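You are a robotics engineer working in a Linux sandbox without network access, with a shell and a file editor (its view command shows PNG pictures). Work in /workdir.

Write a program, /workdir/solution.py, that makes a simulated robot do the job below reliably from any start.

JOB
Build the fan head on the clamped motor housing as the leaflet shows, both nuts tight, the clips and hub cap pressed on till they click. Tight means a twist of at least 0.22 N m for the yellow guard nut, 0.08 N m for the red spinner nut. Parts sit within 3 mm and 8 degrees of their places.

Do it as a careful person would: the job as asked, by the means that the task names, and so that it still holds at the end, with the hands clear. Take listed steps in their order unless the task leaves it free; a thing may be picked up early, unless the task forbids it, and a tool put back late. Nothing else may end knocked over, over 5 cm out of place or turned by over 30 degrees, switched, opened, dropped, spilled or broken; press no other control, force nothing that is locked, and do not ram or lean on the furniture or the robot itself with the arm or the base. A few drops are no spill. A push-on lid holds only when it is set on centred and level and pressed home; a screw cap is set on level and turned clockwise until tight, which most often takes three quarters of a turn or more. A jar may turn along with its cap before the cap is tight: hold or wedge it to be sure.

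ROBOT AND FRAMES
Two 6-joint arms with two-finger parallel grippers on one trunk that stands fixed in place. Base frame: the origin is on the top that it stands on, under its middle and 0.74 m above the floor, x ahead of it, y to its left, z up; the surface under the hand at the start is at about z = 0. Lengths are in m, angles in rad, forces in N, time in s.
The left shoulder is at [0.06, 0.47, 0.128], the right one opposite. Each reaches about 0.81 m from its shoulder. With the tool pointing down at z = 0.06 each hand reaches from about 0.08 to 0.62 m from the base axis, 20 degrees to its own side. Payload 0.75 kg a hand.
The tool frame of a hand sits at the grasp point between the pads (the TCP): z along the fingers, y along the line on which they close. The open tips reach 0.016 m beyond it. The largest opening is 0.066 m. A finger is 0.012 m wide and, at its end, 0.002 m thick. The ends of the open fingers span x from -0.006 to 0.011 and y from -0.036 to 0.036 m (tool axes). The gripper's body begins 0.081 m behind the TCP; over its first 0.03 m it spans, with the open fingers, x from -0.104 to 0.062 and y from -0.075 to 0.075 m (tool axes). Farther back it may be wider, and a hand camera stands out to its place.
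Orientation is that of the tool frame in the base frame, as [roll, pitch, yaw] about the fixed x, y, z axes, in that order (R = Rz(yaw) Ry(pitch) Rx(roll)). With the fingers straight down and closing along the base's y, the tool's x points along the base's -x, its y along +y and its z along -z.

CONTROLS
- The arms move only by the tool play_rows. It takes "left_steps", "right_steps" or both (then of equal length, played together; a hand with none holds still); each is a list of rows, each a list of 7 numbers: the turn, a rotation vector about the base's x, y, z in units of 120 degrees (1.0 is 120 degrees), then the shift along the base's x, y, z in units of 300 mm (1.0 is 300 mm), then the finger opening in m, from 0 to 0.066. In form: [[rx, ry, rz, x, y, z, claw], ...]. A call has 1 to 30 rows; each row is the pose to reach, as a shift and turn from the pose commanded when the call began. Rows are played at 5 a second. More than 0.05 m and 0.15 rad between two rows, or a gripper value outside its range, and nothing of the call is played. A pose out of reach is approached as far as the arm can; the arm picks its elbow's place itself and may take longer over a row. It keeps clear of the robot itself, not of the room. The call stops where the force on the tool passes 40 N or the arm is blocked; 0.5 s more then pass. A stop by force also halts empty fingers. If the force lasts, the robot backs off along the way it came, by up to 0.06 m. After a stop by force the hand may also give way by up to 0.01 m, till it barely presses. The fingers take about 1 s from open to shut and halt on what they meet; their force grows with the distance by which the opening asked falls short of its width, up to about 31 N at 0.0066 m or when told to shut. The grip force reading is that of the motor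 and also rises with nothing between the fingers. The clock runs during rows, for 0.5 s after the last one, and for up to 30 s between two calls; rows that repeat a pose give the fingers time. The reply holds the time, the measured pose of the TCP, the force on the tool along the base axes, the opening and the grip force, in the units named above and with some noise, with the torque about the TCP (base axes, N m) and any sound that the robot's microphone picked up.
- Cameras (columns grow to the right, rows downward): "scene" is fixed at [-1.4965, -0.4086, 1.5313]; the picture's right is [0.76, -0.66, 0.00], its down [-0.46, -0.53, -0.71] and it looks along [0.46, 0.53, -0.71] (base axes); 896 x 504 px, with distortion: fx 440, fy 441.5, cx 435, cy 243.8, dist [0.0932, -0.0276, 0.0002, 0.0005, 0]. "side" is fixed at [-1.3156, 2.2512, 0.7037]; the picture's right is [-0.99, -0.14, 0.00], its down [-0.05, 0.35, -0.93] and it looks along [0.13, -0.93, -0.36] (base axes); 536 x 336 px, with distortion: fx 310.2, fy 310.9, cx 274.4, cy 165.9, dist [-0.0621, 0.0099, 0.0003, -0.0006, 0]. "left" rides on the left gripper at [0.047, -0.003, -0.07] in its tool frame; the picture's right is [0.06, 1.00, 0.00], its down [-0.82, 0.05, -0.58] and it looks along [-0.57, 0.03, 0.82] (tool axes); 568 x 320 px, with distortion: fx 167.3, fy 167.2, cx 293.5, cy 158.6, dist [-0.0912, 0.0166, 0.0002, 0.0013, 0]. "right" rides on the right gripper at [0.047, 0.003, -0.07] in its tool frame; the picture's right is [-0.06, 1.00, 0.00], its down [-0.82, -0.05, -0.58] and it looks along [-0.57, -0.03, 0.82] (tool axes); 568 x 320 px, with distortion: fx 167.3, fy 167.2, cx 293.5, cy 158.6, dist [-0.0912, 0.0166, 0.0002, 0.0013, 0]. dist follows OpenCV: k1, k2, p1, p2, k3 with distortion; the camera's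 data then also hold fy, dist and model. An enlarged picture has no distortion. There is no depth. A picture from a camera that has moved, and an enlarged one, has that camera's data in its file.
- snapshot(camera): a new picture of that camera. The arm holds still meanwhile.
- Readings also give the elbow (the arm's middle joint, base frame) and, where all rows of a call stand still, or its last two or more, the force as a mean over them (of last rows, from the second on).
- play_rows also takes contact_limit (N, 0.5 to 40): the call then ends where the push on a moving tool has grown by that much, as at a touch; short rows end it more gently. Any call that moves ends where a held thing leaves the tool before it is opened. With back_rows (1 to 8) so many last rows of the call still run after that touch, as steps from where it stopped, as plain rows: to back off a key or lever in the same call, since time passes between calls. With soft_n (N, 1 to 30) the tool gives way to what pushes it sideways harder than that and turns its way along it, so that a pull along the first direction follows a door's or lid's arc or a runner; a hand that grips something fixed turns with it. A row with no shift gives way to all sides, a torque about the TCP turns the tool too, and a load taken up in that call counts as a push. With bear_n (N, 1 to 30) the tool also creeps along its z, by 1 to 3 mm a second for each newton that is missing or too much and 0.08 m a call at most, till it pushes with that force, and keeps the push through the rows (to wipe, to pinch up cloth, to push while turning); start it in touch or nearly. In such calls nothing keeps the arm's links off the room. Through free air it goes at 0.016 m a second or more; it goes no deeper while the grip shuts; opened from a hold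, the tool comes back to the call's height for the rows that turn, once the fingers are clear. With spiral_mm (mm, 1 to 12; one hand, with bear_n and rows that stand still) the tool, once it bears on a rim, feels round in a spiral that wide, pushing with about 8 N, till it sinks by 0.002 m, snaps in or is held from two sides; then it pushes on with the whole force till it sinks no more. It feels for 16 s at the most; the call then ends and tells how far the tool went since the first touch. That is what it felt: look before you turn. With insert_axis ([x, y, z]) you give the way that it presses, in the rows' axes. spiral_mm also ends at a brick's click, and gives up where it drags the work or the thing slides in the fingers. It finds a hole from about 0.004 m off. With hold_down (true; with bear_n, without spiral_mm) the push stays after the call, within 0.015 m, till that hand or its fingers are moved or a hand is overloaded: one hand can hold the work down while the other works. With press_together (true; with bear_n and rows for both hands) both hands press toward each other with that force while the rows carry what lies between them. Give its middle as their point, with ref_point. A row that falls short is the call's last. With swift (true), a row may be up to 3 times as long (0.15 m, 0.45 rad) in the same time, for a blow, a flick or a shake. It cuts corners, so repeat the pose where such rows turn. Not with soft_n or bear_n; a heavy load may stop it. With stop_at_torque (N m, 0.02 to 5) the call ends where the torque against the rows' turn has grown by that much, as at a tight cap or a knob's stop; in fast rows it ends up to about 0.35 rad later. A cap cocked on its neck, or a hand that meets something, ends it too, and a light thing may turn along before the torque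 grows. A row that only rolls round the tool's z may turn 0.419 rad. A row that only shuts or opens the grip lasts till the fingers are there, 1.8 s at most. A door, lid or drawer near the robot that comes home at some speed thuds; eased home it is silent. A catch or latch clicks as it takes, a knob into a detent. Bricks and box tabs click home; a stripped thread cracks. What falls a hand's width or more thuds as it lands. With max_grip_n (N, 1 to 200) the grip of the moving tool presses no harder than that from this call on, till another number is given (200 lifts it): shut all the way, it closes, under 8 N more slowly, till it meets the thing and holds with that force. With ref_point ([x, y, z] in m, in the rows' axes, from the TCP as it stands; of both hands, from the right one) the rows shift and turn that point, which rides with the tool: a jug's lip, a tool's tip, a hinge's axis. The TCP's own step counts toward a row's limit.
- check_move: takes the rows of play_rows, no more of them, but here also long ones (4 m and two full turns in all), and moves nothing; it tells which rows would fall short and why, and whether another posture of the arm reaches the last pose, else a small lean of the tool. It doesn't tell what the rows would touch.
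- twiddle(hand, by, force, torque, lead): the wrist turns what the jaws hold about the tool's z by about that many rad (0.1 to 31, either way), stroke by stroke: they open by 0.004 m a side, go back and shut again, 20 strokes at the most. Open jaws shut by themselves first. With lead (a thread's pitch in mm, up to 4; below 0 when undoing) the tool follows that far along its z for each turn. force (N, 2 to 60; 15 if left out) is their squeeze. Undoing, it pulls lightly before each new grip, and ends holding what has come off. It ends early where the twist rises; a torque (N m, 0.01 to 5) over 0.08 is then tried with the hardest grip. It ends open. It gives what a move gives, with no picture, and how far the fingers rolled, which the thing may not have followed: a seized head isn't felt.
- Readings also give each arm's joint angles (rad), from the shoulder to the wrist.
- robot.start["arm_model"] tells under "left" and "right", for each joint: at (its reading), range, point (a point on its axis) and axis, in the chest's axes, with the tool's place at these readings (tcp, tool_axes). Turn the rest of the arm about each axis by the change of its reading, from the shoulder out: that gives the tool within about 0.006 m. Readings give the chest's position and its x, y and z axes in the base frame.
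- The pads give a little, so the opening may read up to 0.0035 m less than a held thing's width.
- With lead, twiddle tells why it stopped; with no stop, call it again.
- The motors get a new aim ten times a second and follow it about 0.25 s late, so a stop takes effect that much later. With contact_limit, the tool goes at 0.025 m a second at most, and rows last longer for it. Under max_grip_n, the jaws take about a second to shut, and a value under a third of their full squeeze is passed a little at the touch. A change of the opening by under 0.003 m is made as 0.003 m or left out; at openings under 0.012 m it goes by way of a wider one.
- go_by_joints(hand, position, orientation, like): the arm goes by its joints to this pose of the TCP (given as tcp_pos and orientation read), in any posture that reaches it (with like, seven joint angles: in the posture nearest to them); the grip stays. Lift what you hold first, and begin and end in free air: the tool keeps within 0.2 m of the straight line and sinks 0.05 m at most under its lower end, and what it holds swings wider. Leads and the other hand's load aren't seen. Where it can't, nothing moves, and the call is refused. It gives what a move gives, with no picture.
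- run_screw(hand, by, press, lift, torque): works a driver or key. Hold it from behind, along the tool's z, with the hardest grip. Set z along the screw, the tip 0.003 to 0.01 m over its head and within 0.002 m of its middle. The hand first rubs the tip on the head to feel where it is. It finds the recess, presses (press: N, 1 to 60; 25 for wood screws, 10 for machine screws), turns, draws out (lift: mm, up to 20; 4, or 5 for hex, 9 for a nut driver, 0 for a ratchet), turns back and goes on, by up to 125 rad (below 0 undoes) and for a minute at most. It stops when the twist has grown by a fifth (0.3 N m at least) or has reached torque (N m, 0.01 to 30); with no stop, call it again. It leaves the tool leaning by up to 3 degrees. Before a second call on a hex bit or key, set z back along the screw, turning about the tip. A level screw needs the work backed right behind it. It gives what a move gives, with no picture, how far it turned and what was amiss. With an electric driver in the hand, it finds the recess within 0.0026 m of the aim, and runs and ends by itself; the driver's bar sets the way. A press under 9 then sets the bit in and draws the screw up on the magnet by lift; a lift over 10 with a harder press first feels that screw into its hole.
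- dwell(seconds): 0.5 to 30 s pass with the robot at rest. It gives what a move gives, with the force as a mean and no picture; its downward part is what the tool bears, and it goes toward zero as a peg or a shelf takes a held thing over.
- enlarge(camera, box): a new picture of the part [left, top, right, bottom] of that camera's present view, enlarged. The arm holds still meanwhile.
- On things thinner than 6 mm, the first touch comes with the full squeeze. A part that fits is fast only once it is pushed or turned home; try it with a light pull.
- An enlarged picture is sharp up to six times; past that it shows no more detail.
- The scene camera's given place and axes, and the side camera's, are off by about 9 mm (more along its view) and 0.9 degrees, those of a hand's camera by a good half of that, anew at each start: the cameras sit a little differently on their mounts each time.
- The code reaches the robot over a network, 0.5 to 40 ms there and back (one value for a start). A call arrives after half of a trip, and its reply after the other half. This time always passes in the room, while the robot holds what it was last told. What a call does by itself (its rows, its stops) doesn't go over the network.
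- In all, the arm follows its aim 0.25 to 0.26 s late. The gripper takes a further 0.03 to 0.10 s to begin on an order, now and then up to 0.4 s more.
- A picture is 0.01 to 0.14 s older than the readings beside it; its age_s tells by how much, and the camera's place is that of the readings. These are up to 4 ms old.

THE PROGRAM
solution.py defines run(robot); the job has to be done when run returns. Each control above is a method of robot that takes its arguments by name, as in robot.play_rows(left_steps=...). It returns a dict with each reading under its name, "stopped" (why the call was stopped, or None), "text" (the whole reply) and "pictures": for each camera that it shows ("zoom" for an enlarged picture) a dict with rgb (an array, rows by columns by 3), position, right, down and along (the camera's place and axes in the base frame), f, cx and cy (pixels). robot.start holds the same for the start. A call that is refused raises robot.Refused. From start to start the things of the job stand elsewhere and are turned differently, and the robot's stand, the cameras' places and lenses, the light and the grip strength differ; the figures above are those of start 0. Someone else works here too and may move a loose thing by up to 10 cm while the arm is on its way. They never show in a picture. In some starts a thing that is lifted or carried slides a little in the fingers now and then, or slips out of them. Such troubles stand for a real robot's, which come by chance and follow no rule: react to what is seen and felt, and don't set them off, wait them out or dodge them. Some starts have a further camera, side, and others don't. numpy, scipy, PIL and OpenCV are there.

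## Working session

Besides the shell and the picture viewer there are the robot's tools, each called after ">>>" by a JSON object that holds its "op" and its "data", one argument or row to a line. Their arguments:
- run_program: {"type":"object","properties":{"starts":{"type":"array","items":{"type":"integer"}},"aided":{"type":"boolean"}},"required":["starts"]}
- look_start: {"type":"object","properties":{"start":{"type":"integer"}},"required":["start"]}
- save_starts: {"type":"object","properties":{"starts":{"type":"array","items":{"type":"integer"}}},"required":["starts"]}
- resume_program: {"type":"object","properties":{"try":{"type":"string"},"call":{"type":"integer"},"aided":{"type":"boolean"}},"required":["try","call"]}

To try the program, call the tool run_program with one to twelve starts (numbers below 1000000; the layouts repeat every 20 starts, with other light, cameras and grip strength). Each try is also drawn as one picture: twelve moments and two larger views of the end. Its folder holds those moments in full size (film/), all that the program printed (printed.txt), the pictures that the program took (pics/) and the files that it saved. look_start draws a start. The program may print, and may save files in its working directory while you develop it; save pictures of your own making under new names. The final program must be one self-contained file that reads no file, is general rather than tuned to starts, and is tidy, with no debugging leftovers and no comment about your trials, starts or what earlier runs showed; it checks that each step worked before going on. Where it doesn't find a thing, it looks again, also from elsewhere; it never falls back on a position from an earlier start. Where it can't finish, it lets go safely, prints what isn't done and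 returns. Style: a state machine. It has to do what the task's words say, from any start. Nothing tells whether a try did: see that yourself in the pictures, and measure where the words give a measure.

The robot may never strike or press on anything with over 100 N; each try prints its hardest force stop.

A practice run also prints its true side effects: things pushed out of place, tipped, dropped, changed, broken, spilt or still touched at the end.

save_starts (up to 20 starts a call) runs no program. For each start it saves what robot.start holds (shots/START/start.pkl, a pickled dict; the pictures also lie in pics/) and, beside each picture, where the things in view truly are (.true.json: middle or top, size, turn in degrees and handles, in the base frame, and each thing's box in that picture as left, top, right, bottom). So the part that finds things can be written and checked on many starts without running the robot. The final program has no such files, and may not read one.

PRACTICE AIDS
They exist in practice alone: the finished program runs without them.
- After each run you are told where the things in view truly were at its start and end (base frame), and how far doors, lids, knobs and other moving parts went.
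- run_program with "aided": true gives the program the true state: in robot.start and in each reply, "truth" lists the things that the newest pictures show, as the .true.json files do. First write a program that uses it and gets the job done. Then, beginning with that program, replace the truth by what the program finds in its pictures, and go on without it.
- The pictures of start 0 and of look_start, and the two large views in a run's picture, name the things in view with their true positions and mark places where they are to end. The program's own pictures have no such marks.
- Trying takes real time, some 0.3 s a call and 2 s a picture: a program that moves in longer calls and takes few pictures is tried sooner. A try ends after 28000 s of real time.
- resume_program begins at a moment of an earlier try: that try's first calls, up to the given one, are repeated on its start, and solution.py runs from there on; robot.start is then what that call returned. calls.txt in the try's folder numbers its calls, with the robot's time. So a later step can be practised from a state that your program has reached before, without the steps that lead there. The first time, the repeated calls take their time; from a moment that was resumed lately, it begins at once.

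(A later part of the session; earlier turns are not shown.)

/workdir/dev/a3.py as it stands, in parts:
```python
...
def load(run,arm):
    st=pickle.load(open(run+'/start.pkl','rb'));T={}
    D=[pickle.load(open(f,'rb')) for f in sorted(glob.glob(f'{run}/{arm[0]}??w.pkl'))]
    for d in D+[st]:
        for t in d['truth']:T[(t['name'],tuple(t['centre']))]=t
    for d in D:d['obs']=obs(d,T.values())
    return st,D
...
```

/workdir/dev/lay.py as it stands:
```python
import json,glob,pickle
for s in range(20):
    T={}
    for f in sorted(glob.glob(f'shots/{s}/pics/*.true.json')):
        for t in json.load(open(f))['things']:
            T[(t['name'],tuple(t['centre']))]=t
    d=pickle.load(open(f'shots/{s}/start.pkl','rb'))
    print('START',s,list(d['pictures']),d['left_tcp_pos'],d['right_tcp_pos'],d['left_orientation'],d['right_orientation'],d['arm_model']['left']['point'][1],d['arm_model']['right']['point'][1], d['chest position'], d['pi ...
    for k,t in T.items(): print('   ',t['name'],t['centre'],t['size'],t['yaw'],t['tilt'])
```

```bash
cd /workdir; cat src/e_arm.py; cat dev/off.py; cat dev/e8.py
```

```text
# ---------------------------------------------------------------- moving an arm

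class Trouble(Exception):
    """A step did not go as it should."""


def tool_pose(position, facing, lean=0.0):
    """The fingers point down, or lean out by `lean` the way that the camera is facing."""
    return pose(position, pointing_down(facing) @ turn([0, -lean, 0]))


def raised(frame, height):
    return pose(UP * height) @ frame


class Arm:
    """One arm: moves the true tool to true poses in spite of soft, sticking joints."""
    OPEN = 0.066
    STIFFNESS = np.array([60.0, 200.0, 170.0, 20.0, 37.0, 10.0])    # N m per rad

    def __init__(self, robot, side, world):
        self.robot, self.side = robot, side
        self.outward = 1 if side == 'left' else -1
        self.calibration = world.admit(Calibration(robot.start, side))
        self.chain = self.calibration.chain
        self.lens = View(robot.start['pictures'][side])
        self.note(robot.start)
        self.commanded = tool_reading(robot.start, side)
        self.opening = self.OPEN
        # Per joint: how far it rests beyond its command, and how far friction keeps it behind.
        self.slack = np.array([[0, 0.004], [0.006, 0.022], [0.007, 0.012], [0, 0.005], [0, 0.008], [0, 0.008]], float)
        self.slack_doubt = np.array([np.diag([0.005, 0.3 * band]) ** 2 for band in self.slack[:, 1]])

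    def note(self, reply):
        rough = np.array(reply[self.side + '_joint angles'])[JOINTS]
        exact = self.chain.solve(tool_reading(reply, self.side), rough)
        self.angles = rough if exact is None or np.abs(exact - rough).max() > 0.01 else exact
        self.width = reply[self.side + '_grip_width']
        self.force = np.array(reply[self.side + '_contact_force'])
        self.reply = reply

    @property
    def tool(self):
        return self.calibration.tool(self.angles)

    def polar(self, tool):
        """A tool pose as distance, bearing and height from the shoulder, roll and tilt."""
        x, y = tool[:2, 3] - self.chain.shoulder[:2]
        bearing = math.atan2(y, x)
        axes = turn(-UP * bearing) @ tool[:3, :3]
        tilt = np.cross(-UP, axes[:, 2])
        tilt *= math.asin(min(1.0, length(tilt))) / max(length(tilt), 1e-9)
        roll = yaw_of(turn(-tilt) @ axes @ pointing_down(0).T)
        return np.array([math.hypot(x, y), bearing, tool[2, 3], roll, tilt[0], tilt[1]])

    def from_polar(self, values):
        distance, bearing, height, roll = values[:4]
        position = self.chain.shoulder * [1, 1, 0] + heading(bearing) * distance + UP * height
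        return pose(position, turn(UP * bearing) @ turn([values[4], values[5], 0]) @ pointing_down(roll))

    def between(self, first, second, stride=0.03):
        """Poses from `first` (left out) to `second`, swept round the shoulder."""
        start, change = self.polar(first), self.polar(second) - self.polar(first)
        way = max(length(change[:3] * [1, start[0], 1]), 0.3 * (abs(change[1] + change[3]) + length(change[4:])))
        count = max(1, math.ceil(way / stride))
        return [self.from_polar(start + change * i / count) for i in range(1, count + 1)]

    def play(self, commands, opening, **options):
        """Plays commanded joint angles as rows; tells whether the robot played them to the end."""
        poses, last = [], self.commanded
        for command in commands:
            tool = self.chain.forward(command)[0]
            shift, spin = tool[:3, 3] - last[:3, 3], turn_vector(tool[:3, :3] @ last[:3, :3].T)
            parts = max(1, math.ceil(max(length(shift) / 0.048, length(spin) / 0.145)))
            poses += [pose(last[:3, 3] + shift * i / parts, turn(spin * i / parts) @ last[:3, :3]) for i in range(1, parts + 1)]
            last = tool
        while poses:
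            count = min(len(poses), 20 if 30 < len(poses) < 40 else 30)
            batch, poses, origin = poses[:count], poses[count:], self.commanded
            rows = [[*(turn_vector(tool[:3, :3] @ origin[:3, :3].T) / (2 * math.pi / 3)),
                     *((tool[:3, 3] - origin[:3, 3]) / 0.3), opening] for tool in batch]
            reply = self.robot.play_rows(**{self.side + '_steps': np.array(rows).tolist()}, **options)
            self.note(reply)
            self.commanded, self.opening = batch[-1], opening
            if reply['stopped']:
                self.lose_command()
                return False
        return True

    def lose_command(self):
        self.commanded = tool_reading(self.reply, self.side)
        self.slack_doubt[:, 0, 0] += 0.004 ** 2

    def follow(self, tools, opening=None, push=None, learn=True, rest=2):
        """Moves through true tool poses, leading each joint by its friction; `push` is a force to end with."""
        path = [self.angles]
        for tool in tools:
            path.append(self.calibration.angles_for(tool, path[-1]))
            if path[-1] is None:
                raise Trouble(f'the {self.side} arm cannot reach a place on its way')
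        path = np.array(path)
        sag, band = self.slack.T
        ways = np.clip(np.diff(path, axis=0) * len(tools) / 0.0004, -1, 1)
        commands = [path[0] - sag + band * ways[0]] + list(path[1:] - sag + band * ways)
        if push is not None:
            commands[-1] = commands[-1] + self.chain.forward(path[-1])[1][:3].T @ push / self.STIFFNESS
        commands += [commands[-1]] * rest + [path[-1] - sag]
        done = self.play(commands, self.opening if opening is None else opening)
        if done and learn:
            self.learn(ways[-1], self.angles - path[-1], np.abs(path[-1] - path[0]).max())
        return done

    def learn(self, ways, misses, travel):
        """Refines each joint's sag and friction from how far it ended off its aim."""
        for joint, (way, miss) in enumerate(zip(ways, misses)):
            doubt = self.slack_doubt[joint]
            doubt += np.diag([0.0004 + 0.005 * min(travel, 0.6), 0.0003]) ** 2
            if abs(way) == 1:
                slope = np.array([1, -way])
                gain = doubt @ slope / (slope @ doubt @ slope + 0.0006 ** 2)
                self.slack[joint] += gain * np.clip(miss, -0.02, 0.02)
                doubt -= np.outer(gain, slope @ doubt)

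    def miss(self, tool):
        """How far the hand is from a pose; a turn counts by what it does 0.1 m away."""
        step = step_between(tool, self.tool)
        return max(length(step[:3]), 0.1 * length(step[3:]))

    def settle(self, tool, within=0.0005):
        for _ in range(8):
            if self.miss(tool) < within:
                break
            self.follow(self.between(self.tool, tool, 0.004))

    def picture(self, box=None):
        if box is None:
            picture = self.robot.snapshot(camera=self.side)['pictures'][self.side]
        else:
            picture = self.robot.enlarge(camera=self.side, box=[float(edge) for edge in box])['pictures']['zoom']
        exact = self.chain.solve(camera_pose(picture) @ inverse(self.calibration.drawn_mount), self.angles)
        return View(picture, self.calibration, self.angles if exact is None else exact, self.width)
import sys,pickle,glob;sys.path.insert(0,'/workdir/src')
for _f in sorted(glob.glob('/workdir/src/[a-e]_*.py')): exec(compile(open(_f).read(),_f,'exec'),globals())
np.set_printoptions(precision=2,suppress=True,linewidth=170)
class OArm:
    def __init__(s,st,side,off=None):
        s.side=side;s.chain=Chain(st,side);s.mount=inverse(tool_reading(st,side))@camera_pose(st['pictures'][side]);s.x=np.zeros(12) if off is None else np.array(off,float)
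    def cam(s,q): return nudged(s.chain.forward(q+s.x[:6])[0]@s.mount,s.x[6:12])
def loadv(f,arm):
    d=pickle.load(open(f+'.pkl','rb'));q=arm.chain.solve(camera_pose(d['pic'])@inverse(arm.mount),d['q'][JOINTS])
    v=View(d['pic'],arm,q);v.name=f.split('/')[-1];v.truth=d['truth'];v.w=d['w'];return v
def rect(v,cam,O,U,V,ur,vr,res,grid=0.01):
    us=np.arange(ur[0],ur[1],res);vs=np.arange(vr[1],vr[0],-res)
    X=np.array(O)+us[None,:,None]*np.array(U)+vs[:,None,None]*np.array(V)
    px=v.project(apply(inverse(cam),X));a=v.sample(px);a[~v.inside(px)]=0;a=np.ascontiguousarray(a.astype(np.uint8)[:,:,::-1]);b=a.copy()
    for u in np.arange(np.ceil(ur[0]/grid),ur[1]/grid):
        x=int(round((u*grid-ur[0])/res));cv2.line(b,(x,0),(x,len(vs)),(0,255,0),1);cv2.putText(a,'%d'%round(u*grid*1e3),(x+1,10),0,0.35,(0,255,255))
    for u in np.arange(np.ceil(vr[0]/grid),vr[1]/grid):
        y=int(round((vr[1]-u*grid)/res));cv2.line(b,(0,y),(len(us),y),(0,255,0),1);cv2.putText(a,'%d'%round(u*grid*1e3),(0,y-1),0,0.35,(0,255,255))
    return cv2.addWeighted(a,0.75,b,0.25,0)
def show(ims,cols,out='/workdir/dev/a.png'):
    h=max(a.shape[0] for a in ims);w=max(a.shape[1] for a in ims);n=(len(ims)+cols-1)//cols
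    G=np.zeros((n*h,cols*w,3),np.uint8)
    for i,a in enumerate(ims):G[i//cols*h:i//cols*h+a.shape[0],i%cols*w:i%cols*w+a.shape[1]]=a
    cv2.imwrite(out,G)

def overlay(sg,sc=1,hiders=(),frame=None,crop=False):
    v=sg.view;a=cv2.resize(v.rgb.clip(0,255).astype(np.uint8)[:,:,::-1],None,fx=sc,fy=sc,interpolation=cv2.INTER_CUBIC)
    if hasattr(sg,'edges'):
        e=sg.edges;P=v.project(apply(sg.frame,e.points))
        for p,g in zip(P,sg.good):cv2.circle(a,tuple(int(round(x*16)) for x in (p+.5)*sc-.5),16,(0,255,0) if g else (255,0,255),-1,cv2.LINE_AA,4)
        if crop:
            lo=np.maximum((P.min(0)-15)*sc,0).astype(int);hi=((P.max(0)+15)*sc).astype(int);a=a[lo[1]:hi[1],lo[0]:hi[0]]
    a=np.ascontiguousarray(a[::-1,::-1]);cv2.putText(a,'%s %.2f %d %.2f'%(getattr(v,'name',''),sg.share,sg.count,sg.scatter),(3,14),0,0.45,(0,255,255),1)
    return a
def dark_hider(v):
    m=cv2.dilate(cv2.morphologyEx((cv2.GaussianBlur(v.rgb,(0,0),1).max(2)<38).astype(np.uint8),cv2.MORPH_OPEN,np.ones((11,11))),np.ones((7,7))).astype(np.float32)
    return lambda s: v.sample(v.project(s)[None],m)[0]>0.5

import pickle
def run(robot):
    W=World();L=Arm(robot,'left',W);R=Arm(robot,'right',W);rng=np.random.default_rng(0);D=[]
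    def q_of(A,T):return A.chain.solve(T,A.angles)
    def play(A,cs,tag):
        A.play(cs,.066);D.append(dict(side=A.side,tag=tag,cs=np.array(cs),q=A.angles,t=A.reply['time'],F=A.force,stop=A.reply['stopped']))
    def go(A,T,hold=0):
        play(A,[q_of(A,t) for t in A.between(A.commanded,T)]+[q_of(A,T)]*hold,'big')
    go(R,tool_pose((.3,-.4,.2),0))
    for r,b,roll in[(.48,-1,0),(.48,-1,1.5),(.48,-1,3),(.48,-1,-1.5),(.48,-1,0),(.48,-.3,0),(.3,-.3,0),(.3,-.3,1.5),(.3,-.3,-1.5),(.4,-1.3,0),(.48,-1,0)]:
        T=tool_pose((.06+r*math.cos(b),.47+r*math.sin(b),.16),b+roll*.98);go(L,T);q=q_of(L,T);d=np.array([.02,.05,-.05,.03,.03,.03])
        for n in(4,4,1):
            for s in(1,-1):
                play(L,[q+s*d*1.2]*2+[q+s*d*(1-i/n) for i in range(1,n+1)]+[q]*2,f'p{n}')
    pickle.dump((D,robot.start),open('id.pkl','wb'))
```

View /workdir/start0/pics/000_scene.png

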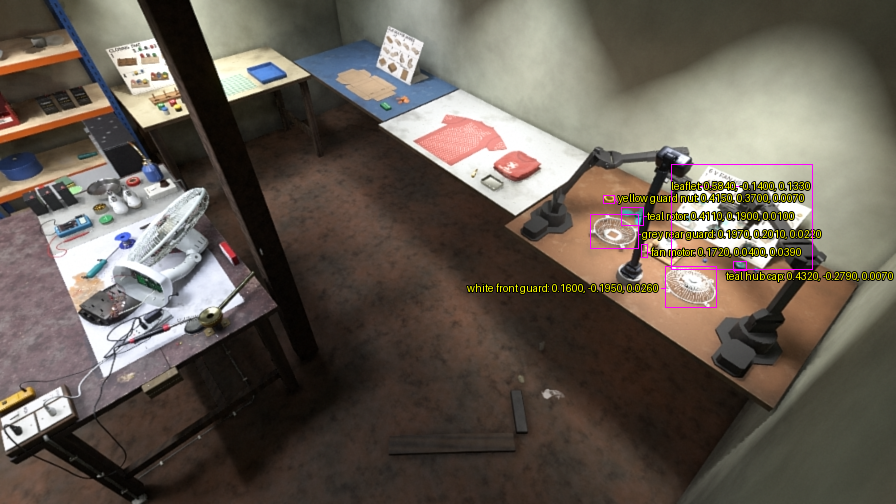

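View /workdir/start0/pics/000_left.png

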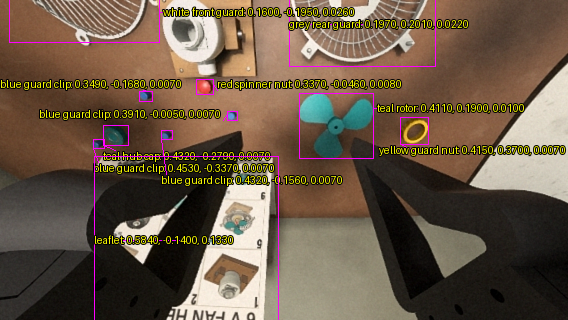

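```bash
cd /workdir; python3 dev/lay.py | head -150; ls runs runs/005*
```

```text
START 0 ['scene', 'right', 'left', 'side'] [0.3377, 0.1077, 0.2471] [0.3029, -0.1837, 0.249] [3.133, -0.009, -3.142] [-3.137, -0.007, -3.14] [0.06, 0.47, 0.0] [0.06, -0.47, 0.0] [-0.0001, 0.0, 0.128] 167.3 (320, 568, 3)
    fan motor [0.172, 0.04, 0.039] [0.028, 0.022, 0.077] -120.0 0
    grey rear guard [0.197, 0.201, 0.022] [0.194, 0.194, 0.044] -83.0 0
    teal rotor [0.411, 0.19, 0.01] [0.142, 0.143, 0.02] -17.0 0
    white front guard [0.16, -0.195, 0.026] [0.194, 0.194, 0.051] -71.0 0
    yellow guard nut [0.415, 0.37, 0.007] [0.053, 0.053, 0.013] -16.0 0
    red spinner nut [0.337, -0.046, 0.008] [0.025, 0.025, 0.015] 29.0 0
    teal hub cap [0.432, -0.279, 0.007] [0.043, 0.043, 0.014] 96.0 0
    blue guard clip [0.391, -0.005, 0.007] [0.015, 0.015, 0.014] -27.0 0
    blue guard clip [0.453, -0.337, 0.007] [0.015, 0.015, 0.014] -107.0 0
    blue guard clip [0.349, -0.168, 0.007] [0.015, 0.015, 0.014] -59.0 0
    blue guard clip [0.432, -0.156, 0.007] [0.015, 0.015, 0.014] -179.0 0
    leaflet [0.584, -0.14, 0.133] [0.42, 0.193, 0.265] -90.0 0
START 1 ['scene', 'right', 'left', 'side'] [0.2837, 0.0619, 0.291] [0.3317, -0.2553, 0.2489] [3.13, -0.007, 3.14] [-3.133, -0.007, -3.14] [0.06, 0.47, 0.0] [0.06, -0.47, 0.0] [-0.0, 0.0001, 0.1279] 167.3 (320, 568, 3)
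    fan motor [0.221, -0.032, 0.039] [0.028, 0.022, 0.077] 127.0 0
    grey rear guard [0.24, 0.143, 0.022] [0.194, 0.194, 0.044] -76.0 0
    teal rotor [0.569, 0.231, 0.01] [0.142, 0.143, 0.02] -126.0 0
    white front guard [0.359, -0.245, 0.026] [0.194, 0.194, 0.051] -91.0 0
    yellow guard nut [0.181, 0.32, 0.007] [0.053, 0.053, 0.013] -59.0 0
    red spinner nut [0.401, -0.033, 0.008] [0.025, 0.025, 0.015] -134.0 0
    teal hub cap [0.205, -0.397, 0.007] [0.043, 0.043, 0.014] -150.0 0
    blue guard clip [0.216, -0.16, 0.007] [0.015, 0.015, 0.014] 131.0 0
    blue guard clip [0.453, -0.113, 0.007] [0.015, 0.015, 0.014] 19.0 0
    blue guard clip [0.495, -0.226, 0.007] [0.015, 0.015, 0.014] -46.0 0
    blue guard clip [0.336, -0.436, 0.007] [0.015, 0.015, 0.014] -74.0 0
    leaflet [0.634, -0.14, 0.133] [0.42, 0.193, 0.265] -90.0 0
START 2 ['scene', 'right', 'left', 'side'] [0.2867, 0.0493, 0.2914] [0.3388, -0.246, 0.2699] [3.138, -0.002, -3.141] [-3.135, -0.007, 3.141] [0.06, 0.47, 0.0] [0.06, -0.47, 0.0] [0.0002, -0.0001, 0.1281] 167.3 (320, 568, 3)
    fan motor [0.288, 0.03, 0.039] [0.028, 0.022, 0.077] -92.0 0
    grey rear guard [0.325, 0.212, 0.022] [0.194, 0.194, 0.044] -80.0 0
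    teal rotor [0.568, 0.205, 0.01] [0.142, 0.143, 0.02] -68.0 0
    white front guard [0.24, -0.183, 0.026] [0.194, 0.194, 0.051] -105.0 0
    yellow guard nut [0.383, 0.406, 0.007] [0.053, 0.053, 0.013] 177.0 0
    red spinner nut [0.475, 0.024, 0.008] [0.025, 0.025, 0.015] 63.0 0
    teal hub cap [0.249, -0.384, 0.007] [0.043, 0.043, 0.014] 146.0 0
    blue guard clip [0.27, 0.071, 0.007] [0.015, 0.015, 0.014] 153.0 0
    blue guard clip [0.375, -0.337, 0.007] [0.015, 0.015, 0.014] -163.0 0
    blue guard clip [0.441, -0.107, 0.007] [0.015, 0.015, 0.014] 149.0 0
    blue guard clip [0.37, -0.442, 0.007] [0.015, 0.015, 0.014] 129.0 0
    leaflet [0.631, -0.196, 0.133] [0.42, 0.193, 0.265] -88.0 0
START 3 ['scene', 'right', 'left', 'side'] [0.3537, 0.2231, 0.249] [0.2777, -0.0847, 0.2741] [3.136, -0.009, 3.14] [-3.131, -0.005, -3.142] [0.06, 0.47, 0.0] [0.06, -0.47, 0.0] [-0.0001, -0.0001, 0.128] 167.3 (320, 568, 3)
    fan motor [0.353, 0.388, 0.039] [0.028, 0.022, 0.077] 150.0 0
    grey rear guard [0.198, 0.183, 0.022] [0.194, 0.194, 0.044] -85.0 0
    teal rotor [0.416, 0.208, 0.01] [0.142, 0.143, 0.02] -64.0 0
    white front guard [0.213, -0.157, 0.026] [0.194, 0.194, 0.051] 158.0 0
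    yellow guard nut [0.507, 0.358, 0.007] [0.053, 0.053, 0.013] 177.0 0
    red spinner nut [0.489, 0.03, 0.008] [0.025, 0.025, 0.015] -97.0 0
    teal hub cap [0.424, -0.381, 0.007] [0.043, 0.043, 0.014] 108.0 0
    blue guard clip [0.41, -0.084, 0.007] [0.015, 0.015, 0.014] 87.0 0
    blue guard clip [0.392, -0.161, 0.007] [0.015, 0.015, 0.014] 151.0 0
    blue guard clip [0.218, 0.048, 0.007] [0.015, 0.015, 0.014] -102.0 0
    blue guard clip [0.456, -0.129, 0.007] [0.015, 0.015, 0.014] -9.0 0
    leaflet [0.634, -0.09, 0.133] [0.42, 0.193, 0.265] -90.0 0
START 4 ['scene', 'right', 'left', 'side'] [0.3395, 0.1017, 0.247] [0.3105, -0.1711, 0.2827] [3.131, -0.009, 3.14] [-3.133, -0.005, 3.141] [0.06, 0.47, 0.0] [0.06, -0.47, 0.0] [-0.0001, -0.0001, 0.128] 167.3 (320, 568, 3)
    fan motor [0.462, -0.025, 0.039] [0.028, 0.022, 0.077] 42.0 0
    grey rear guard [0.214, 0.227, 0.022] [0.194, 0.194, 0.044] -33.0 0
    teal rotor [0.541, 0.232, 0.01] [0.142, 0.143, 0.02] 170.0 0
    white front guard [0.218, -0.223, 0.026] [0.194, 0.194, 0.051] -162.0 0
    yellow guard nut [0.436, 0.392, 0.007] [0.053, 0.053, 0.013] -71.0 0
    red spinner nut [0.448, -0.292, 0.008] [0.025, 0.025, 0.015] 6.0 0
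    teal hub cap [0.489, -0.399, 0.007] [0.043, 0.043, 0.014] 29.0 0
    blue guard clip [0.298, -0.055, 0.007] [0.015, 0.015, 0.014] 24.0 0
    blue guard clip [0.416, 0.08, 0.007] [0.015, 0.015, 0.014] -32.0 0
    blue guard clip [0.36, -0.385, 0.007] [0.015, 0.015, 0.014] -150.0 0
    leaflet [0.634, -0.09, 0.133] [0.42, 0.193, 0.265] -90.0 0
START 5 ['scene', 'right', 'left', 'side'] [0.3071, 0.1768, 0.2487] [0.3406, -0.0959, 0.2468] [3.133, -0.007, 3.14] [-3.131, -0.009, -3.139] [0.06, 0.47, 0.0] [0.06, -0.47, 0.0] [-0.0, -0.0001, 0.128] 167.3 (320, 568, 3)
    fan motor [0.38, 0.286, 0.039] [0.028, 0.022, 0.077] -108.0 0
    grey rear guard [0.206, 0.245, 0.022] [0.194, 0.194, 0.044] -71.0 0
    teal rotor [0.535, 0.348, 0.01] [0.142, 0.143, 0.02] -6.0 0
    white front guard [0.329, -0.136, 0.026] [0.194, 0.194, 0.051] -79.0 0
    yellow guard nut [0.4, 0.183, 0.007] [0.053, 0.053, 0.013] -46.0 0
    red spinner nut [0.381, 0.023, 0.008] [0.025, 0.025, 0.015] -96.0 0
    teal hub cap [0.419, -0.382, 0.007] [0.043, 0.043, 0.014] 97.0 0
    blue guard clip [0.341, 0.042, 0.007] [0.015, 0.015, 0.014] 23.0 0
    blue guard clip [0.403, -0.322, 0.007] [0.015, 0.015, 0.014] -4.0 0
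    leaflet [0.58, -0.06, 0.133] [0.42, 0.193, 0.265] -89.0 0
START 6 ['scene', 'right', 'left', 'side'] [0.3041, 0.1814, 0.2484] [0.3351, -0.1149, 0.2477] [3.133, -0.007, 3.14] [-3.131, -0.007, -3.142] [0.06, 0.47, 0.0] [0.06, -0.47, 0.0] [0.0, 0.0001, 0.128] 167.3 (320, 568, 3)
    fan motor [0.388, 0.262, 0.039] [0.028, 0.022, 0.077] 109.0 0
    grey rear guard [0.178, 0.159, 0.022] [0.194, 0.194, 0.044] 0.0 0
    teal rotor [0.522, 0.259, 0.01] [0.142, 0.143, 0.02] -150.0 0
    white front guard [0.253, -0.174, 0.026] [0.194, 0.194, 0.051] 68.0 0
    yellow guard nut [0.49, 0.404, 0.007] [0.053, 0.053, 0.013] -171.0 0
    red spinner nut [0.458, -0.158, 0.008] [0.025, 0.025, 0.015] -112.0 0
    teal hub cap [0.248, -0.396, 0.007] [0.043, 0.043, 0.014] -152.0 0
    blue guard clip [0.435, -0.005, 0.007] [0.015, 0.015, 0.014] 117.0 0
    blue guard clip [0.474, 0.064, 0.007] [0.015, 0.015, 0.014] -28.0 0
    blue guard clip [0.389, 0.012, 0.007] [0.015, 0.015, 0.014] -105.0 0
    leaflet [0.636, -0.089, 0.133] [0.42, 0.193, 0.265] -90.0 0
START 7 ['scene', 'right', 'left', 'side'] [0.3155, 0.1619, 0.2485] [0.3215, -0.1485, 0.2844] [3.133, -0.007, 3.14] [-3.131, -0.009, -3.14] [0.06, 0.47, 0.0] [0.06, -0.47, 0.0] [-0.0001, 0.0, 0.128] 167.3 (320, 568, 3)
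    fan motor [0.29, 0.359, 0.039] [0.028, 0.022, 0.077] -180.0 0
    grey rear guard [0.209, 0.167, 0.022] [0.194, 0.194, 0.044] -54.0 0
    teal rotor [0.457, 0.248, 0.01] [0.142, 0.143, 0.02] -96.0 0
    white front guard [0.132, -0.203, 0.026] [0.194, 0.194, 0.051] 4.0 0
    yellow guard nut [0.445, 0.392, 0.007] [0.053, 0.053, 0.013] -98.0 0
    red spinner nut [0.493, -0.095, 0.008] [0.025, 0.025, 0.015] 39.0 0
    teal hub cap [0.296, -0.428, 0.007] [0.043, 0.043, 0.014] -153.0 0
    blue guard clip [0.487, -0.275, 0.007] [0.015, 0.015, 0.014] -97.0 0
    blue guard clip [0.418, -0.332, 0.007] [0.015, 0.015, 0.014] 162.0 0
    blue guard clip [0.372, -0.184, 0.007] [0.015, 0.015, 0.014] -31.0 0
    leaflet [0.634, -0.14, 0.133] [0.42, 0.193, 0.265] -90.0 0
START 8 ['scene', 'right', 'left', 'side'] [0.3101, 0.1722, 0.2486] [0.2591, -0.1294, 0.2968] [3.133, -0.007, 3.141] [-3.135, -0.007, -3.14] [0.06, 0.47, 0.0] [0.06, -0.47, 0.0] [-0.0001, 0.0001, 0.128] 167.3 (320, 568, 3)
    fan motor [0.481, 0.32, 0.039] [0.028, 0.022, 0.077] 31.0 0
    grey rear guard [0.191, 0.078, 0.022] [0.194, 0.194, 0.044] 159.0 0
    teal rotor [0.554, 0.215, 0.01] [0.142, 0.143, 0.02] 92.0 0
    white front guard [0.282, -0.198, 0.026] [0.194, 0.194, 0.051] -120.0 0
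    yellow guard nut [0.318, 0.33, 0.007] [0.053, 0.053, 0.013] -160.0 0
    red spinner nut [0.442, -0.374, 0.008] [0.025, 0.025, 0.015] 125.0 0
    teal hub cap [0.302, -0.368, 0.007] [0.043, 0.043, 0.014] 86.0 0
    blue guard clip [0.479, -0.415, 0.007] [0.015, 0.015, 0.014] 85.0 0
    blue guard clip [0.488, 0.016, 0.007] [0.015, 0.015, 0.014] -146.0 0
    blue guard clip [0.511, -0.263, 0.007] [0.015, 0.015, 0.014] 44.0 0
START 9 ['scene', 'right', 'left', 'side'] [0.3358, 0.1146, 0.2469] [0.323, -0.1459, 0.2483] [3.13, -0.009, -3.141] [-3.133, -0.007, -3.14] [0.06, 0.47, 0.0] [0.06, -0.47, 0.0] [0.0, -0.0, 0.1281] 167.3 (320, 568, 3)
    fan motor [0.344, 0.05, 0.039] [0.028, 0.022, 0.077] 173.0 0
    grey rear guard [0.048, 0.168, 0.022] [0.194, 0.194, 0.044] -179.0 0
    teal rotor [0.473, 0.181, 0.01] [0.142, 0.143, 0.02] -10.0 0
    white front guard [0.159, -0.273, 0.026] [0.194, 0.194, 0.051] -86.0 0
    yellow guard nut [0.369, 0.422, 0.007] [0.053, 0.053, 0.013] 76.0 0
    red spinner nut [0.385, -0.054, 0.008] [0.025, 0.025, 0.015] -4.0 0
    teal hub cap [0.379, -0.373, 0.007] [0.043, 0.043, 0.014] 162.0 0
    blue guard clip [0.347, -0.1, 0.007] [0.015, 0.015, 0.014] 98.0 0
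    blue guard clip [0.323, -0.136, 0.007] [0.015, 0.015, 0.014] -11.0 0
    blue guard clip [0.287, -0.137, 0.007] [0.015, 0.015, 0.014] -120.0 0
    blue guard clip [0.44, -0.272, 0.007] [0.015, 0.015, 0.014] 82.0 0
    leaflet [0.584, -0.14, 0.133] [0.42, 0.193, 0.265] -90.0 0
START 10 ['scene', 'right', 'left', 'side'] [0.3182, 0.1574, 0.2481] [0.3242, -0.1432, 0.2866] [3.133, -0.007, 3.14] [-3.133, -0.007, 3.141] [0.06, 0.47, 0.0] [0.06, -0.47, 0.0] [-0.0002, 0.0, 0.128] 167.3 (320, 568, 3)
    fan motor [0.49, -0.003, 0.039] [0.028, 0.022, 0.077] 136.0 0
    grey rear guard [0.244, 0.22, 0.022] [0.194, 0.194, 0.044] -79.0 0
    teal rotor [0.561, 0.224, 0.01] [0.142, 0.143, 0.02] -83.0 0
    white front guard [0.325, -0.198, 0.026] [0.194, 0.194, 0.051] -79.0 0
    yellow guard nut [0.516, 0.405, 0.007] [0.053, 0.053, 0.013] 178.0 0
    red spinner nut [0.438, 0.168, 0.008] [0.025, 0.025, 0.015] 23.0 0
    teal hub cap [0.483, -0.331, 0.007] [0.043, 0.043, 0.014] 8.0 0
    blue guard clip [0.44, -0.422, 0.007] [0.015, 0.015, 0.014] -66.0 0
    blue guard clip [0.474, -0.182, 0.007] [0.015, 0.015, 0.014] -64.0 0
    blue guard clip [0.414, 0.083, 0.007] [0.015, 0.015, 0.014] -3.0 0
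    leaflet [0.634, -0.09, 0.133] [0.42, 0.193, 0.265] -90.0 0
START 11 ['scene', 'right', 'left', 'side'] [0.3452, 0.0783, 0.2472] [0.3021, -0.185, 0.2489] [3.133, -0.009, 3.14] [-3.136, -0.007, -3.14] [0.06, 0.47, 0.0] [0.06, -0.47, 0.0] [-0.0003, 0.0, 0.1282] 167.3 (320, 568, 3)
    fan motor [0.53, -0.084, 0.039] [0.028, 0.022, 0.077] 143.0 0
    grey rear guard [0.279, 0.212, 0.022] [0.194, 0.194, 0.044] -10.0 0
    teal rotor [0.584, 0.239, 0.01] [0.142, 0.143, 0.02] 63.0 0
    white front guard [0.365, -0.201, 0.026] [0.194, 0.194, 0.051] 3.0 0
    yellow guard nut [0.541, 0.427, 0.007] [0.053, 0.053, 0.013] 150.0 0
    red spinner nut [0.547, -0.003, 0.008] [0.025, 0.025, 0.015] 67.0 0
    teal hub cap [0.53, -0.405, 0.007] [0.043, 0.043, 0.014] -147.0 0
    blue guard clip [0.515, 0.089, 0.007] [0.015, 0.015, 0.014] -123.0 0
    blue guard clip [0.459, -0.33, 0.007] [0.015, 0.015, 0.014] 117.0 0
    blue guard clip [0.464, 0.031, 0.007] [0.015, 0.015, 0.014] -170.0 0
    blue guard clip [0.283, -0.333, 0.007] [0.015, 0.015, 0.014] 106.0 0
    leaflet [0.685, -0.085, 0.133] [0.42, 0.193, 0.265] -90.0 0
START 12 ['scene', 'right', 'left', 'side'] [0.3349, 0.1166, 0.2714] [0.3298, -0.1303, 0.2475] [3.133, -0.007, 3.138] [-3.131, -0.007, -3.141] [0.06, 0.47, 0.0] [0.06, -0.47, 0.0] [0.0001, -0.0001, 0.1281] 167.3 (320, 568, 3)
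    fan motor [0.454, -0.064, 0.039] [0.028, 0.022, 0.077] 60.0 0
runs:
002_start4
003_start4
004_start4
005_start1
005_start4
006_start4
007_start4
008_start0
008_start4
009_start4
010_start4

runs/005_start1:
calls.txt
film
film.png
l00w.pkl
l00w.png
l00z.pkl
l00z.png
l01w.pkl
l01w.png
l01z.pkl
l01z.png
l02w.pkl
l02w.png
l02z.pkl
l02z.png
l03w.pkl
l03w.png
l03z.pkl
l03z.png
l04w.pkl
l04w.png
l04z.pkl
l04z.png
l05w.pkl
l05w.png
l05z.pkl
l05z.png
l06w.pkl
l06w.png
l06z.pkl
l06z.png
l07w.pkl
l07w.png
l07z.pkl
l07z.png
l08w.pkl
l08w.png
l08z.pkl
l08z.png
l09w.pkl
l09w.png
l09z.pkl
l09z.png
l10w.pkl
l10w.png
l10z.pkl
l10z.png
l11w.pkl
l11w.png
l11z.pkl
l11z.png
l12w.pkl
l12w.png
l12z.pkl
l12z.png
l13w.pkl
l13w.png
l13z.pkl
l13z.png
l14w.pkl
l14w.png
l14z.pkl
l14z.png
l15w.pkl
l15w.png
l15z.pkl
l15z.png
l16w.pkl
l16w.png
l16z.pkl
l16z.png
l17w.pkl
l17w.png
l17z.pkl
l17z.png
l18w.pkl
l18w.png
l18z.pkl
l18z.png
l19w.pkl
l19w.png
l19z.pkl
l19z.png
l20w.pkl
l20w.png
l20z.pkl
l20z.png
l21w.pkl
l21w.png
l21z.pkl
l21z.png
l22w.pkl
l22w.png
l22z.pkl
l22z.png
l23w.pkl
l23w.png
l23z.pkl
l23z.png
l24w.pkl
l24w.png
l24z.pkl
l24z.png
l25w.pkl
l25w.png
l25z.pkl
l25z.png
l26w.pkl
l26w.png
l26z.pkl
l26z.png
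l27w.pkl
l27w.png
l27z.pkl
l27z.png
l28w.pkl
l28w.png
l28z.pkl
l28z.png
l29w.pkl
l29w.png
l29z.pkl
l29z.png
l30w.pkl
l30w.png
l30z.pkl
l30z.png
l31w.pkl
l31w.png
l31z.pkl
l31z.png
l32w.pkl
l32w.png
l32z.pkl
l32z.png
l33w.pkl
l33w.png
l33z.pkl
l33z.png
l34w.pkl
l34w.png
l34z.pkl
l34z.png
l35w.pkl
l35w.png
l35z.pkl
l35z.png
l36w.pkl
l36w.png
l36z.pkl
l36z.png
l37w.pkl
l37w.png
l37z.pkl
l37z.png
l38w.pkl
l38w.png
l38z.pkl
l38z.png
l39w.pkl
l39w.png
l39z.pkl
l39z.png
pics
printed.txt
r00w.pkl
r00w.png
r00z.pkl
r00z.png
r01w.pkl
r01w.png
r01z.pkl
r01z.png
r02w.pkl
r02w.png
r02z.pkl
r02z.png
r03w.pkl
r03w.png
r03z.pkl
r03z.png
r04w.pkl
r04w.png
r04z.pkl
r04z.png
r05w.pkl
r05w.png
r05z.pkl
r05z.png
r06w.pkl
r06w.png
r06z.pkl
r06z.png
r07w.pkl
r07w.png
r07z.pkl
r07z.png
r08w.pkl
r08w.png
r08z.pkl
r08z.png
r09w.pkl
r09w.png
r09z.pkl
r09z.png
r10w.pkl
r10w.png
r10z.pkl
r10z.png
r11w.pkl
r11w.png
r11z.pkl
r11z.png
r12w.pkl
r12w.png
r12z.pkl
r12z.png
r13w.pkl
r13w.png
r13z.pkl
r13z.png
r14w.pkl
r14w.png
r14z.pkl
r14z.png
r15w.pkl
r15w.png
r15z.pkl
r15z.png
r16w.pkl
r16w.png
r16z.pkl
r16z.png
r17w.pkl
r17w.png
r17z.pkl
r17z.png
r18w.pkl
r18w.png
r18z.pkl
r18z.png
r19w.pkl
r19w.png
r19z.pkl
r19z.png
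r20w.pkl
r20w.png
r20z.pkl
r20z.png
r21w.pkl
r21w.png
r21z.pkl
r21z.png
r22w.pkl
r22w.png
r22z.pkl
r22z.png
r23w.pkl
r23w.png
r23z.pkl
r23z.png
r24w.pkl
r24w.png
r24z.pkl
r24z.png
r25w.pkl
r25w.png
r25z.pkl
r25z.png
r26w.pkl
r26w.png
r26z.pkl
r26z.png
r27w.pkl
r27w.png
r27z.pkl
r27z.png
r28w.pkl
r28w.png
r28z.pkl
r28z.png
r29w.pkl
r29w.png
r29z.pkl
r29z.png
r30w.pkl
r30w.png
r30z.pkl
r30z.png
r31w.pkl
r31w.png
r31z.pkl
r31z.png
r32w.pkl
r32w.png
r32z.pkl
r32z.png
r33w.pkl
r33w.png
r33z.pkl
r33z.png
r34w.pkl
r34w.png
r34z.pkl
r34z.png
r35w.pkl
r35w.png
r35z.pkl
r35z.png
r36w.pkl
r36w.png
r36z.pkl
r36z.png
r37w.pkl
r37w.png
r37z.pkl
r37z.png
r38w.pkl
r38w.png
r38z.pkl
r38z.png
r39w.pkl
r39w.png
r39z.pkl
r39z.png
solution.py
start.pkl

runs/005_start4:
calls.txt
film
film.png
l00w.pkl
l00w.png
l00z.pkl
l00z.png
l01w.pkl
l01w.png
l01z.pkl
l01z.png
l02w.pkl
l02w.png
l02z.pkl
l02z.png
l03w.pkl
l03w.png
l03z.pkl
l03z.png
l04w.pkl
l04w.png
l04z.pkl
l04z.png
l05w.pkl
l05w.png
l05z.pkl
l05z.png
l06w.pkl
l06w.png
l06z.pkl
l06z.png
l07w.pkl
l07w.png
l07z.pkl
l07z.png
l08w.pkl
l08w.png
l08z.pkl
l08z.png
l09w.pkl
l09w.png
l09z.pkl
l09z.png
l10w.pkl
l10w.png
l10z.pkl
l10z.png
l11w.pkl
l11w.png
l11z.pkl
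l11z.png
l12w.pkl
l12w.png
l12z.pkl
l12z.png
l13w.pkl
l13w.png
l13z.pkl
l13z.png
l14w.pkl
l14w.png
l14z.pkl
l14z.png
l15w.pkl
l15w.png
l15z.pkl
l15z.png
l16w.pkl
l16w.png
l16z.pkl
l16z.png
l17w.pkl
l17w.png
l17z.pkl
l17z.png
l18w.pkl
l18w.png
l18z.pkl
l18z.png
l19w.pkl
l19w.png
l19z.pkl
l19z.png
l20w.pkl
l20w.png
l20z.pkl
l20z.png
l21w.pkl
l21w.png
l21z.pkl
l21z.png
l22w.pkl
l22w.png
l22z.pkl
l22z.png
l23w.pkl
l23w.png
l23z.pkl
l23z.png
l24w.pkl
l24w.png
l24z.pkl
l24z.png
l25w.pkl
l25w.png
l25z.pkl
l25z.png
l26w.pkl
l26w.png
l26z.pkl
l26z.png
l27w.pkl
l27w.png
l27z.pkl
l27z.png
l28w.pkl
l28w.png
l28z.pkl
l28z.png
l29w.pkl
l29w.png
l29z.pkl
l29z.png
l30w.pkl
l30w.png
l30z.pkl
l30z.png
l31w.pkl
l31w.png
l31z.pkl
l31z.png
l32w.pkl
l32w.png
l32z.pkl
l32z.png
l33w.pkl
l33w.png
l33z.pkl
l33z.png
l34w.pkl
l34w.png
l34z.pkl
l34z.png
l35w.pkl
l35w.png
l35z.pkl
l35z.png
l36w.pkl
l36w.png
l36z.pkl
l36z.png
l37w.pkl
l37w.png
l37z.pkl
l37z.png
l38w.pkl
l38w.png
l38z.pkl
l38z.png
l39w.pkl
l39w.png
l39z.pkl
l39z.png
pics
printed.txt
r00w.pkl
r00w.png
r00z.pkl
r00z.png
r01w.pkl
r01w.png
r01z.pkl
r01z.png
r02w.pkl
r02w.png
r02z.pkl
r02z.png
r03w.pkl
r03w.png
r03z.pkl
r03z.png
r04w.pkl
r04w.png
r04z.pkl
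r04z.png
r05w.pkl
r05w.png
r05z.pkl
r05z.png
r06w.pkl
r06w.png
r06z.pkl
r06z.png
r07w.pkl
r07w.png
r07z.pkl
r07z.png
r08w.pkl
r08w.png
r08z.pkl
r08z.png
r09w.pkl
r09w.png
r09z.pkl
r09z.png
r10w.pkl
r10w.png
r10z.pkl
r10z.png
r11w.pkl
r11w.png
r11z.pkl
r11z.png
r12w.pkl
r12w.png
r12z.pkl
r12z.png
r13w.pkl
r13w.png
r13z.pkl
r13z.png
r14w.pkl
r14w.png
r14z.pkl
r14z.png
r15w.pkl
r15w.png
r15z.pkl
r15z.png
r16w.pkl
r16w.png
r16z.pkl
r16z.png
r17w.pkl
r17w.png
r17z.pkl
r17z.png
r18w.pkl
r18w.png
r18z.pkl
r18z.png
r19w.pkl
r19w.png
r19z.pkl
r19z.png
r20w.pkl
r20w.png
r20z.pkl
r20z.png
r21w.pkl
r21w.png
r21z.pkl
r21z.png
r22w.pkl
r22w.png
r22z.pkl
r22z.png
r23w.pkl
r23w.png
r23z.pkl
r23z.png
r24w.pkl
r24w.png
r24z.pkl
r24z.png
r25w.pkl
r25w.png
r25z.pkl
r25z.png
r26w.pkl
r26w.png
r26z.pkl
r26z.png
r27w.pkl
r27w.png
r27z.pkl
r27z.png
r28w.pkl
r28w.png
r28z.pkl
r28z.png
r29w.pkl
r29w.png
r29z.pkl
r29z.png
r30w.pkl
r30w.png
r30z.pkl
r30z.png
r31w.pkl
r31w.png
r31z.pkl
r31z.png
r32w.pkl
r32w.png
r32z.pkl
r32z.png
r33w.pkl
r33w.png
r33z.pkl
r33z.png
r34w.pkl
r34w.png
r34z.pkl
r34z.png
r35w.pkl
r35w.png
r35z.pkl
r35z.png
r36w.pkl
r36w.png
r36z.pkl
r36z.png
r37w.pkl
r37w.png
r37z.pkl
r37z.png
r38w.pkl
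r38w.png
r38z.pkl
r38z.png
r39w.pkl
r39w.png
r39z.pkl
r39z.png
solution.py
start.pkl
```

```bash
cd /workdir; cat dev/grid.py; ls runs/006_start4/*.png runs/007_start4/*.png | xargs -n1 basename | tr '\n' ' '; cat > dev/t.py <<'E'
import json,glob,numpy as np
for n in range(20):
    T={}
    for f in glob.glob(f'shots/{n}/pics/*.true.json'):
        d=json.load(open(f)); d=d if isinstance(d,list) else d.get('things',d)
        for t in d: T.setdefault(t['name'],[]).append(t)
    L=T['leaflet'][0];c=np.array(L['centre'][:2])+[-.324,.12]
    dl=lambda p:np.hypot(p[0]-.06,p[1]-.47);dr=lambda p:np.hypot(p[0]-.06,p[1]+.47)
    s=f'{n:2d} H {c[0]:.3f} {c[1]:.3f} L{dl(c):.2f} R{dr(c):.2f} |'
    for k in ['fan motor','grey rear guard','yellow guard nut','teal rotor','red spinner nut','white front guard','teal hub cap']:
        if k in T:
            p=T[k][0]['centre'];s+=f' {k.split()[-1][:3]} {dl(p):.2f}/{dr(p):.2f}'
    print(s)
E
python3 dev/t.py
```

```text
import sys,cv2,numpy as np
# usage: grid.py out cols scale [rot] files...
out=sys.argv[1];cols=int(sys.argv[2]);sc=float(sys.argv[3]);fs=sys.argv[4:]
rot=False
if fs[0]=='rot':rot=True;fs=fs[1:]
ims=[]
for f in fs:
    a=cv2.imread(f)
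    if rot:a=cv2.rotate(a,cv2.ROTATE_180)
    a=cv2.resize(a,None,fx=sc,fy=sc,interpolation=cv2.INTER_CUBIC if sc>1 else cv2.INTER_AREA)
    cv2.putText(a,f.split('/')[-1][:-4],(3,14),0,0.5,(0,255,255),1);ims.append(a)
h=max(a.shape[0] for a in ims);w=max(a.shape[1] for a in ims)
n=(len(ims)+cols-1)//cols
G=np.zeros((n*h,cols*w,3),np.uint8)
for i,a in enumerate(ims):G[i//cols*h:i//cols*h+a.shape[0],i%cols*w:i%cols*w+a.shape[1]]=a
cv2.imwrite(out,G)
film.png l_hl0w.png l_hl0z.png l_hl1w.png l_hl1z.png l_hl2w.png l_hl2z.png l_hl3w.png l_hl3z.png l_rg0w.png l_rg0z.png l_rg1w.png l_rg1z.png l_rg2w.png l_rg2z.png l_rg3w.png l_rg3z.png l_ro0w.png l_ro0z.png l_ro1w.png l_ro1z.png l_ro2w.png l_ro2z.png l_ro3w.png l_ro3z.png l_yn0w.png l_yn0z.png l_yn1w.png l_yn1z.png l_yn2w.png l_yn2z.png r_cl0w.png r_cl0z.png r_cl1w.png r_cl1z.png r_cl2w.png r_cl2z.png r_fg2w.png r_fg2z.png r_hc0w.png r_hc0z.png r_hc1w.png r_hc1z.png r_hc2w.png r_hc2z.png r_ho1w.png r_ho1z.png r_ho2w.png r_ho2z.png r_ho3w.png r_ho3z.png r_ho5w.png r_ho5z.png r_mo1w.png r_mo1z.png r_mo2w.png r_mo2z.png r_mo3w.png r_mo3z.png r_rn0w.png r_rn0z.png r_rn1w.png r_rn1z.png r_rn2w.png r_rn2z.png film.png l_f00w.png l_f00z.png l_f12w.png l_f12z.png l_f25w.png l_f25z.png l_f45w.png l_f45z.png l_f66w.png l_f66z.png r_f00w.png r_f00z.png r_f12w.png r_f12z.png r_f25w.png r_f25z.png r_f45w.png r_f45z.png r_f66w.png r_f66z.png r_fgx0w.png r_fgx0z.png r_fgx1w.png r_fgx1z.png r_fgx2w.png r_fgx2z.png r_fgx3w.png r_fgx3z.png r_fgx4w.png r_fgx4z.png r_fgx5w.png r_fgx5z.png r_fgx6w.png r_fgx6z.png r_mox1w.png r_mox1z.png r_mox2w.png r_mox2z.png r_mox3w.png r_mox3z.png r_mox5w.png r_mox5z.png r_mox6w.png r_mox6z.png  0 H 0.260 -0.020 L0.53 R0.49 | mot 0.44/0.52 gua 0.30/0.68 nut 0.37/0.91 rot 0.45/0.75 nut 0.59/0.51 gua 0.67/0.29 cap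 0.84/0.42
 1 H 0.310 -0.020 L0.55 R0.51 | mot 0.53/0.47 gua 0.37/0.64 nut 0.19/0.80 rot 0.56/0.87 nut 0.61/0.55 gua 0.78/0.37 cap 0.88/0.16
 2 H 0.307 -0.076 L0.60 R0.47 | mot 0.50/0.55 gua 0.37/0.73 nut 0.33/0.93 rot 0.57/0.84 nut 0.61/0.65 gua 0.68/0.34 cap 0.87/0.21
 3 H 0.310 0.030 L0.51 R0.56 | mot 0.30/0.91 gua 0.32/0.67 nut 0.46/0.94 rot 0.44/0.77 nut 0.61/0.66 gua 0.65/0.35 cap 0.93/0.37
 4 H 0.310 0.030 L0.51 R0.56 | mot 0.64/0.60 gua 0.29/0.71 nut 0.38/0.94 rot 0.54/0.85 nut 0.86/0.43 gua 0.71/0.29 cap 0.97/0.43
 5 H 0.256 0.060 L0.45 R0.57 | mot 0.37/0.82 gua 0.27/0.73 nut 0.44/0.74 rot 0.49/0.95 nut 0.55/0.59 gua 0.66/0.43 cap 0.92/0.37
 6 H 0.312 0.031 L0.51 R0.56 | mot 0.39/0.80 gua 0.33/0.64 nut 0.44/0.97 rot 0.51/0.86 nut 0.74/0.51 gua 0.67/0.35 cap 0.89/0.20
 7 H 0.310 -0.020 L0.55 R0.51 | mot 0.26/0.86 gua 0.34/0.65 nut 0.39/0.94 rot 0.45/0.82 nut 0.71/0.57 gua 0.68/0.28 cap 0.93/0.24Traceback (most recent call last):
  File "/workdir/dev/t.py", line 7, in <module>
    L=T['leaflet'][0];c=np.array(L['centre'][:2])+[-.324,.12]
      ~^^^^^^^^^^^
KeyError: 'leaflet'
```

```bash
cd /workdir; sed -i "s/    L=T\['leaflet'\]/    if 'leaflet' not in T: continue\n    L=T['leaflet']/" dev/t.py; python3 dev/t.py | tail -11; R=runs/006_start4; python3 dev/grid.py dev/a.png 3 0.5 rot $R/l_hl0z.png $R/l_hl2z.png $R/r_ho2z.png $R/l_rg1z.png $R/l_rg3z.png $R/r_fg2z.png
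```

```text
 9 H 0.260 -0.020 L0.53 R0.49 | mot 0.51/0.59 gua 0.30/0.64 nut 0.31/0.94 rot 0.50/0.77 nut 0.62/0.53 gua 0.75/0.22 cap 0.90/0.33
10 H 0.310 0.030 L0.51 R0.56 | mot 0.64/0.63 gua 0.31/0.71 nut 0.46/0.99 rot 0.56/0.86 nut 0.48/0.74 gua 0.72/0.38 cap 0.91/0.45
11 H 0.361 0.035 L0.53 R0.59 | mot 0.73/0.61 gua 0.34/0.72 nut 0.48/1.02 rot 0.57/0.88 nut 0.68/0.67 gua 0.74/0.41 cap 0.99/0.47
12 H 0.310 -0.020 L0.55 R0.51 | mot 0.66/0.57 gua 0.37/0.62 nut 0.30/0.84 rot 0.51/0.85 nut 0.56/0.71 gua 0.67/0.30 cap 0.80/0.44
13 H 0.160 -0.020 L0.50 R0.46 | mot 0.64/0.43 gua 0.26/0.69 nut 0.20/0.90 rot 0.36/0.78 nut 0.69/0.40 gua 0.67/0.28 cap 0.79/0.24
14 H 0.357 -0.029 L0.58 R0.53 | mot 0.62/0.85 gua 0.31/0.75 nut 0.60/0.67 rot 0.46/0.99 nut 0.81/0.47 gua 0.69/0.34 cap 0.99/0.38
15 H 0.310 0.030 L0.51 R0.56 | mot 0.60/0.63 gua 0.28/0.74 nut 0.31/0.95 rot 0.51/0.84 nut 0.83/0.39 gua 0.67/0.32 cap 0.93/0.28
16 H 0.260 -0.020 L0.53 R0.49 | mot 0.35/0.83 gua 0.23/0.77 nut 0.43/0.95 rot 0.49/0.76 nut 0.61/0.58 gua 0.71/0.30 cap 0.87/0.40
17 H 0.210 -0.070 L0.56 R0.43 | mot 0.60/0.55 gua 0.38/0.60 nut 0.32/0.82 rot 0.56/0.75 nut 0.74/0.41 gua 0.68/0.26 cap 0.97/0.15
18 H 0.296 0.019 L0.51 R0.54 | mot 0.36/0.93 gua 0.34/0.72 nut 0.22/0.92 rot 0.50/0.86 nut 0.70/0.47 gua 0.71/0.26 cap 0.80/0.33
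19 H 0.310 0.030 L0.51 R0.56 | mot 0.82/0.50 gua 0.30/0.67 nut 0.31/0.99 rot 0.45/0.85 nut 0.68/0.57 gua 0.63/0.34 cap 0.78/0.39
```

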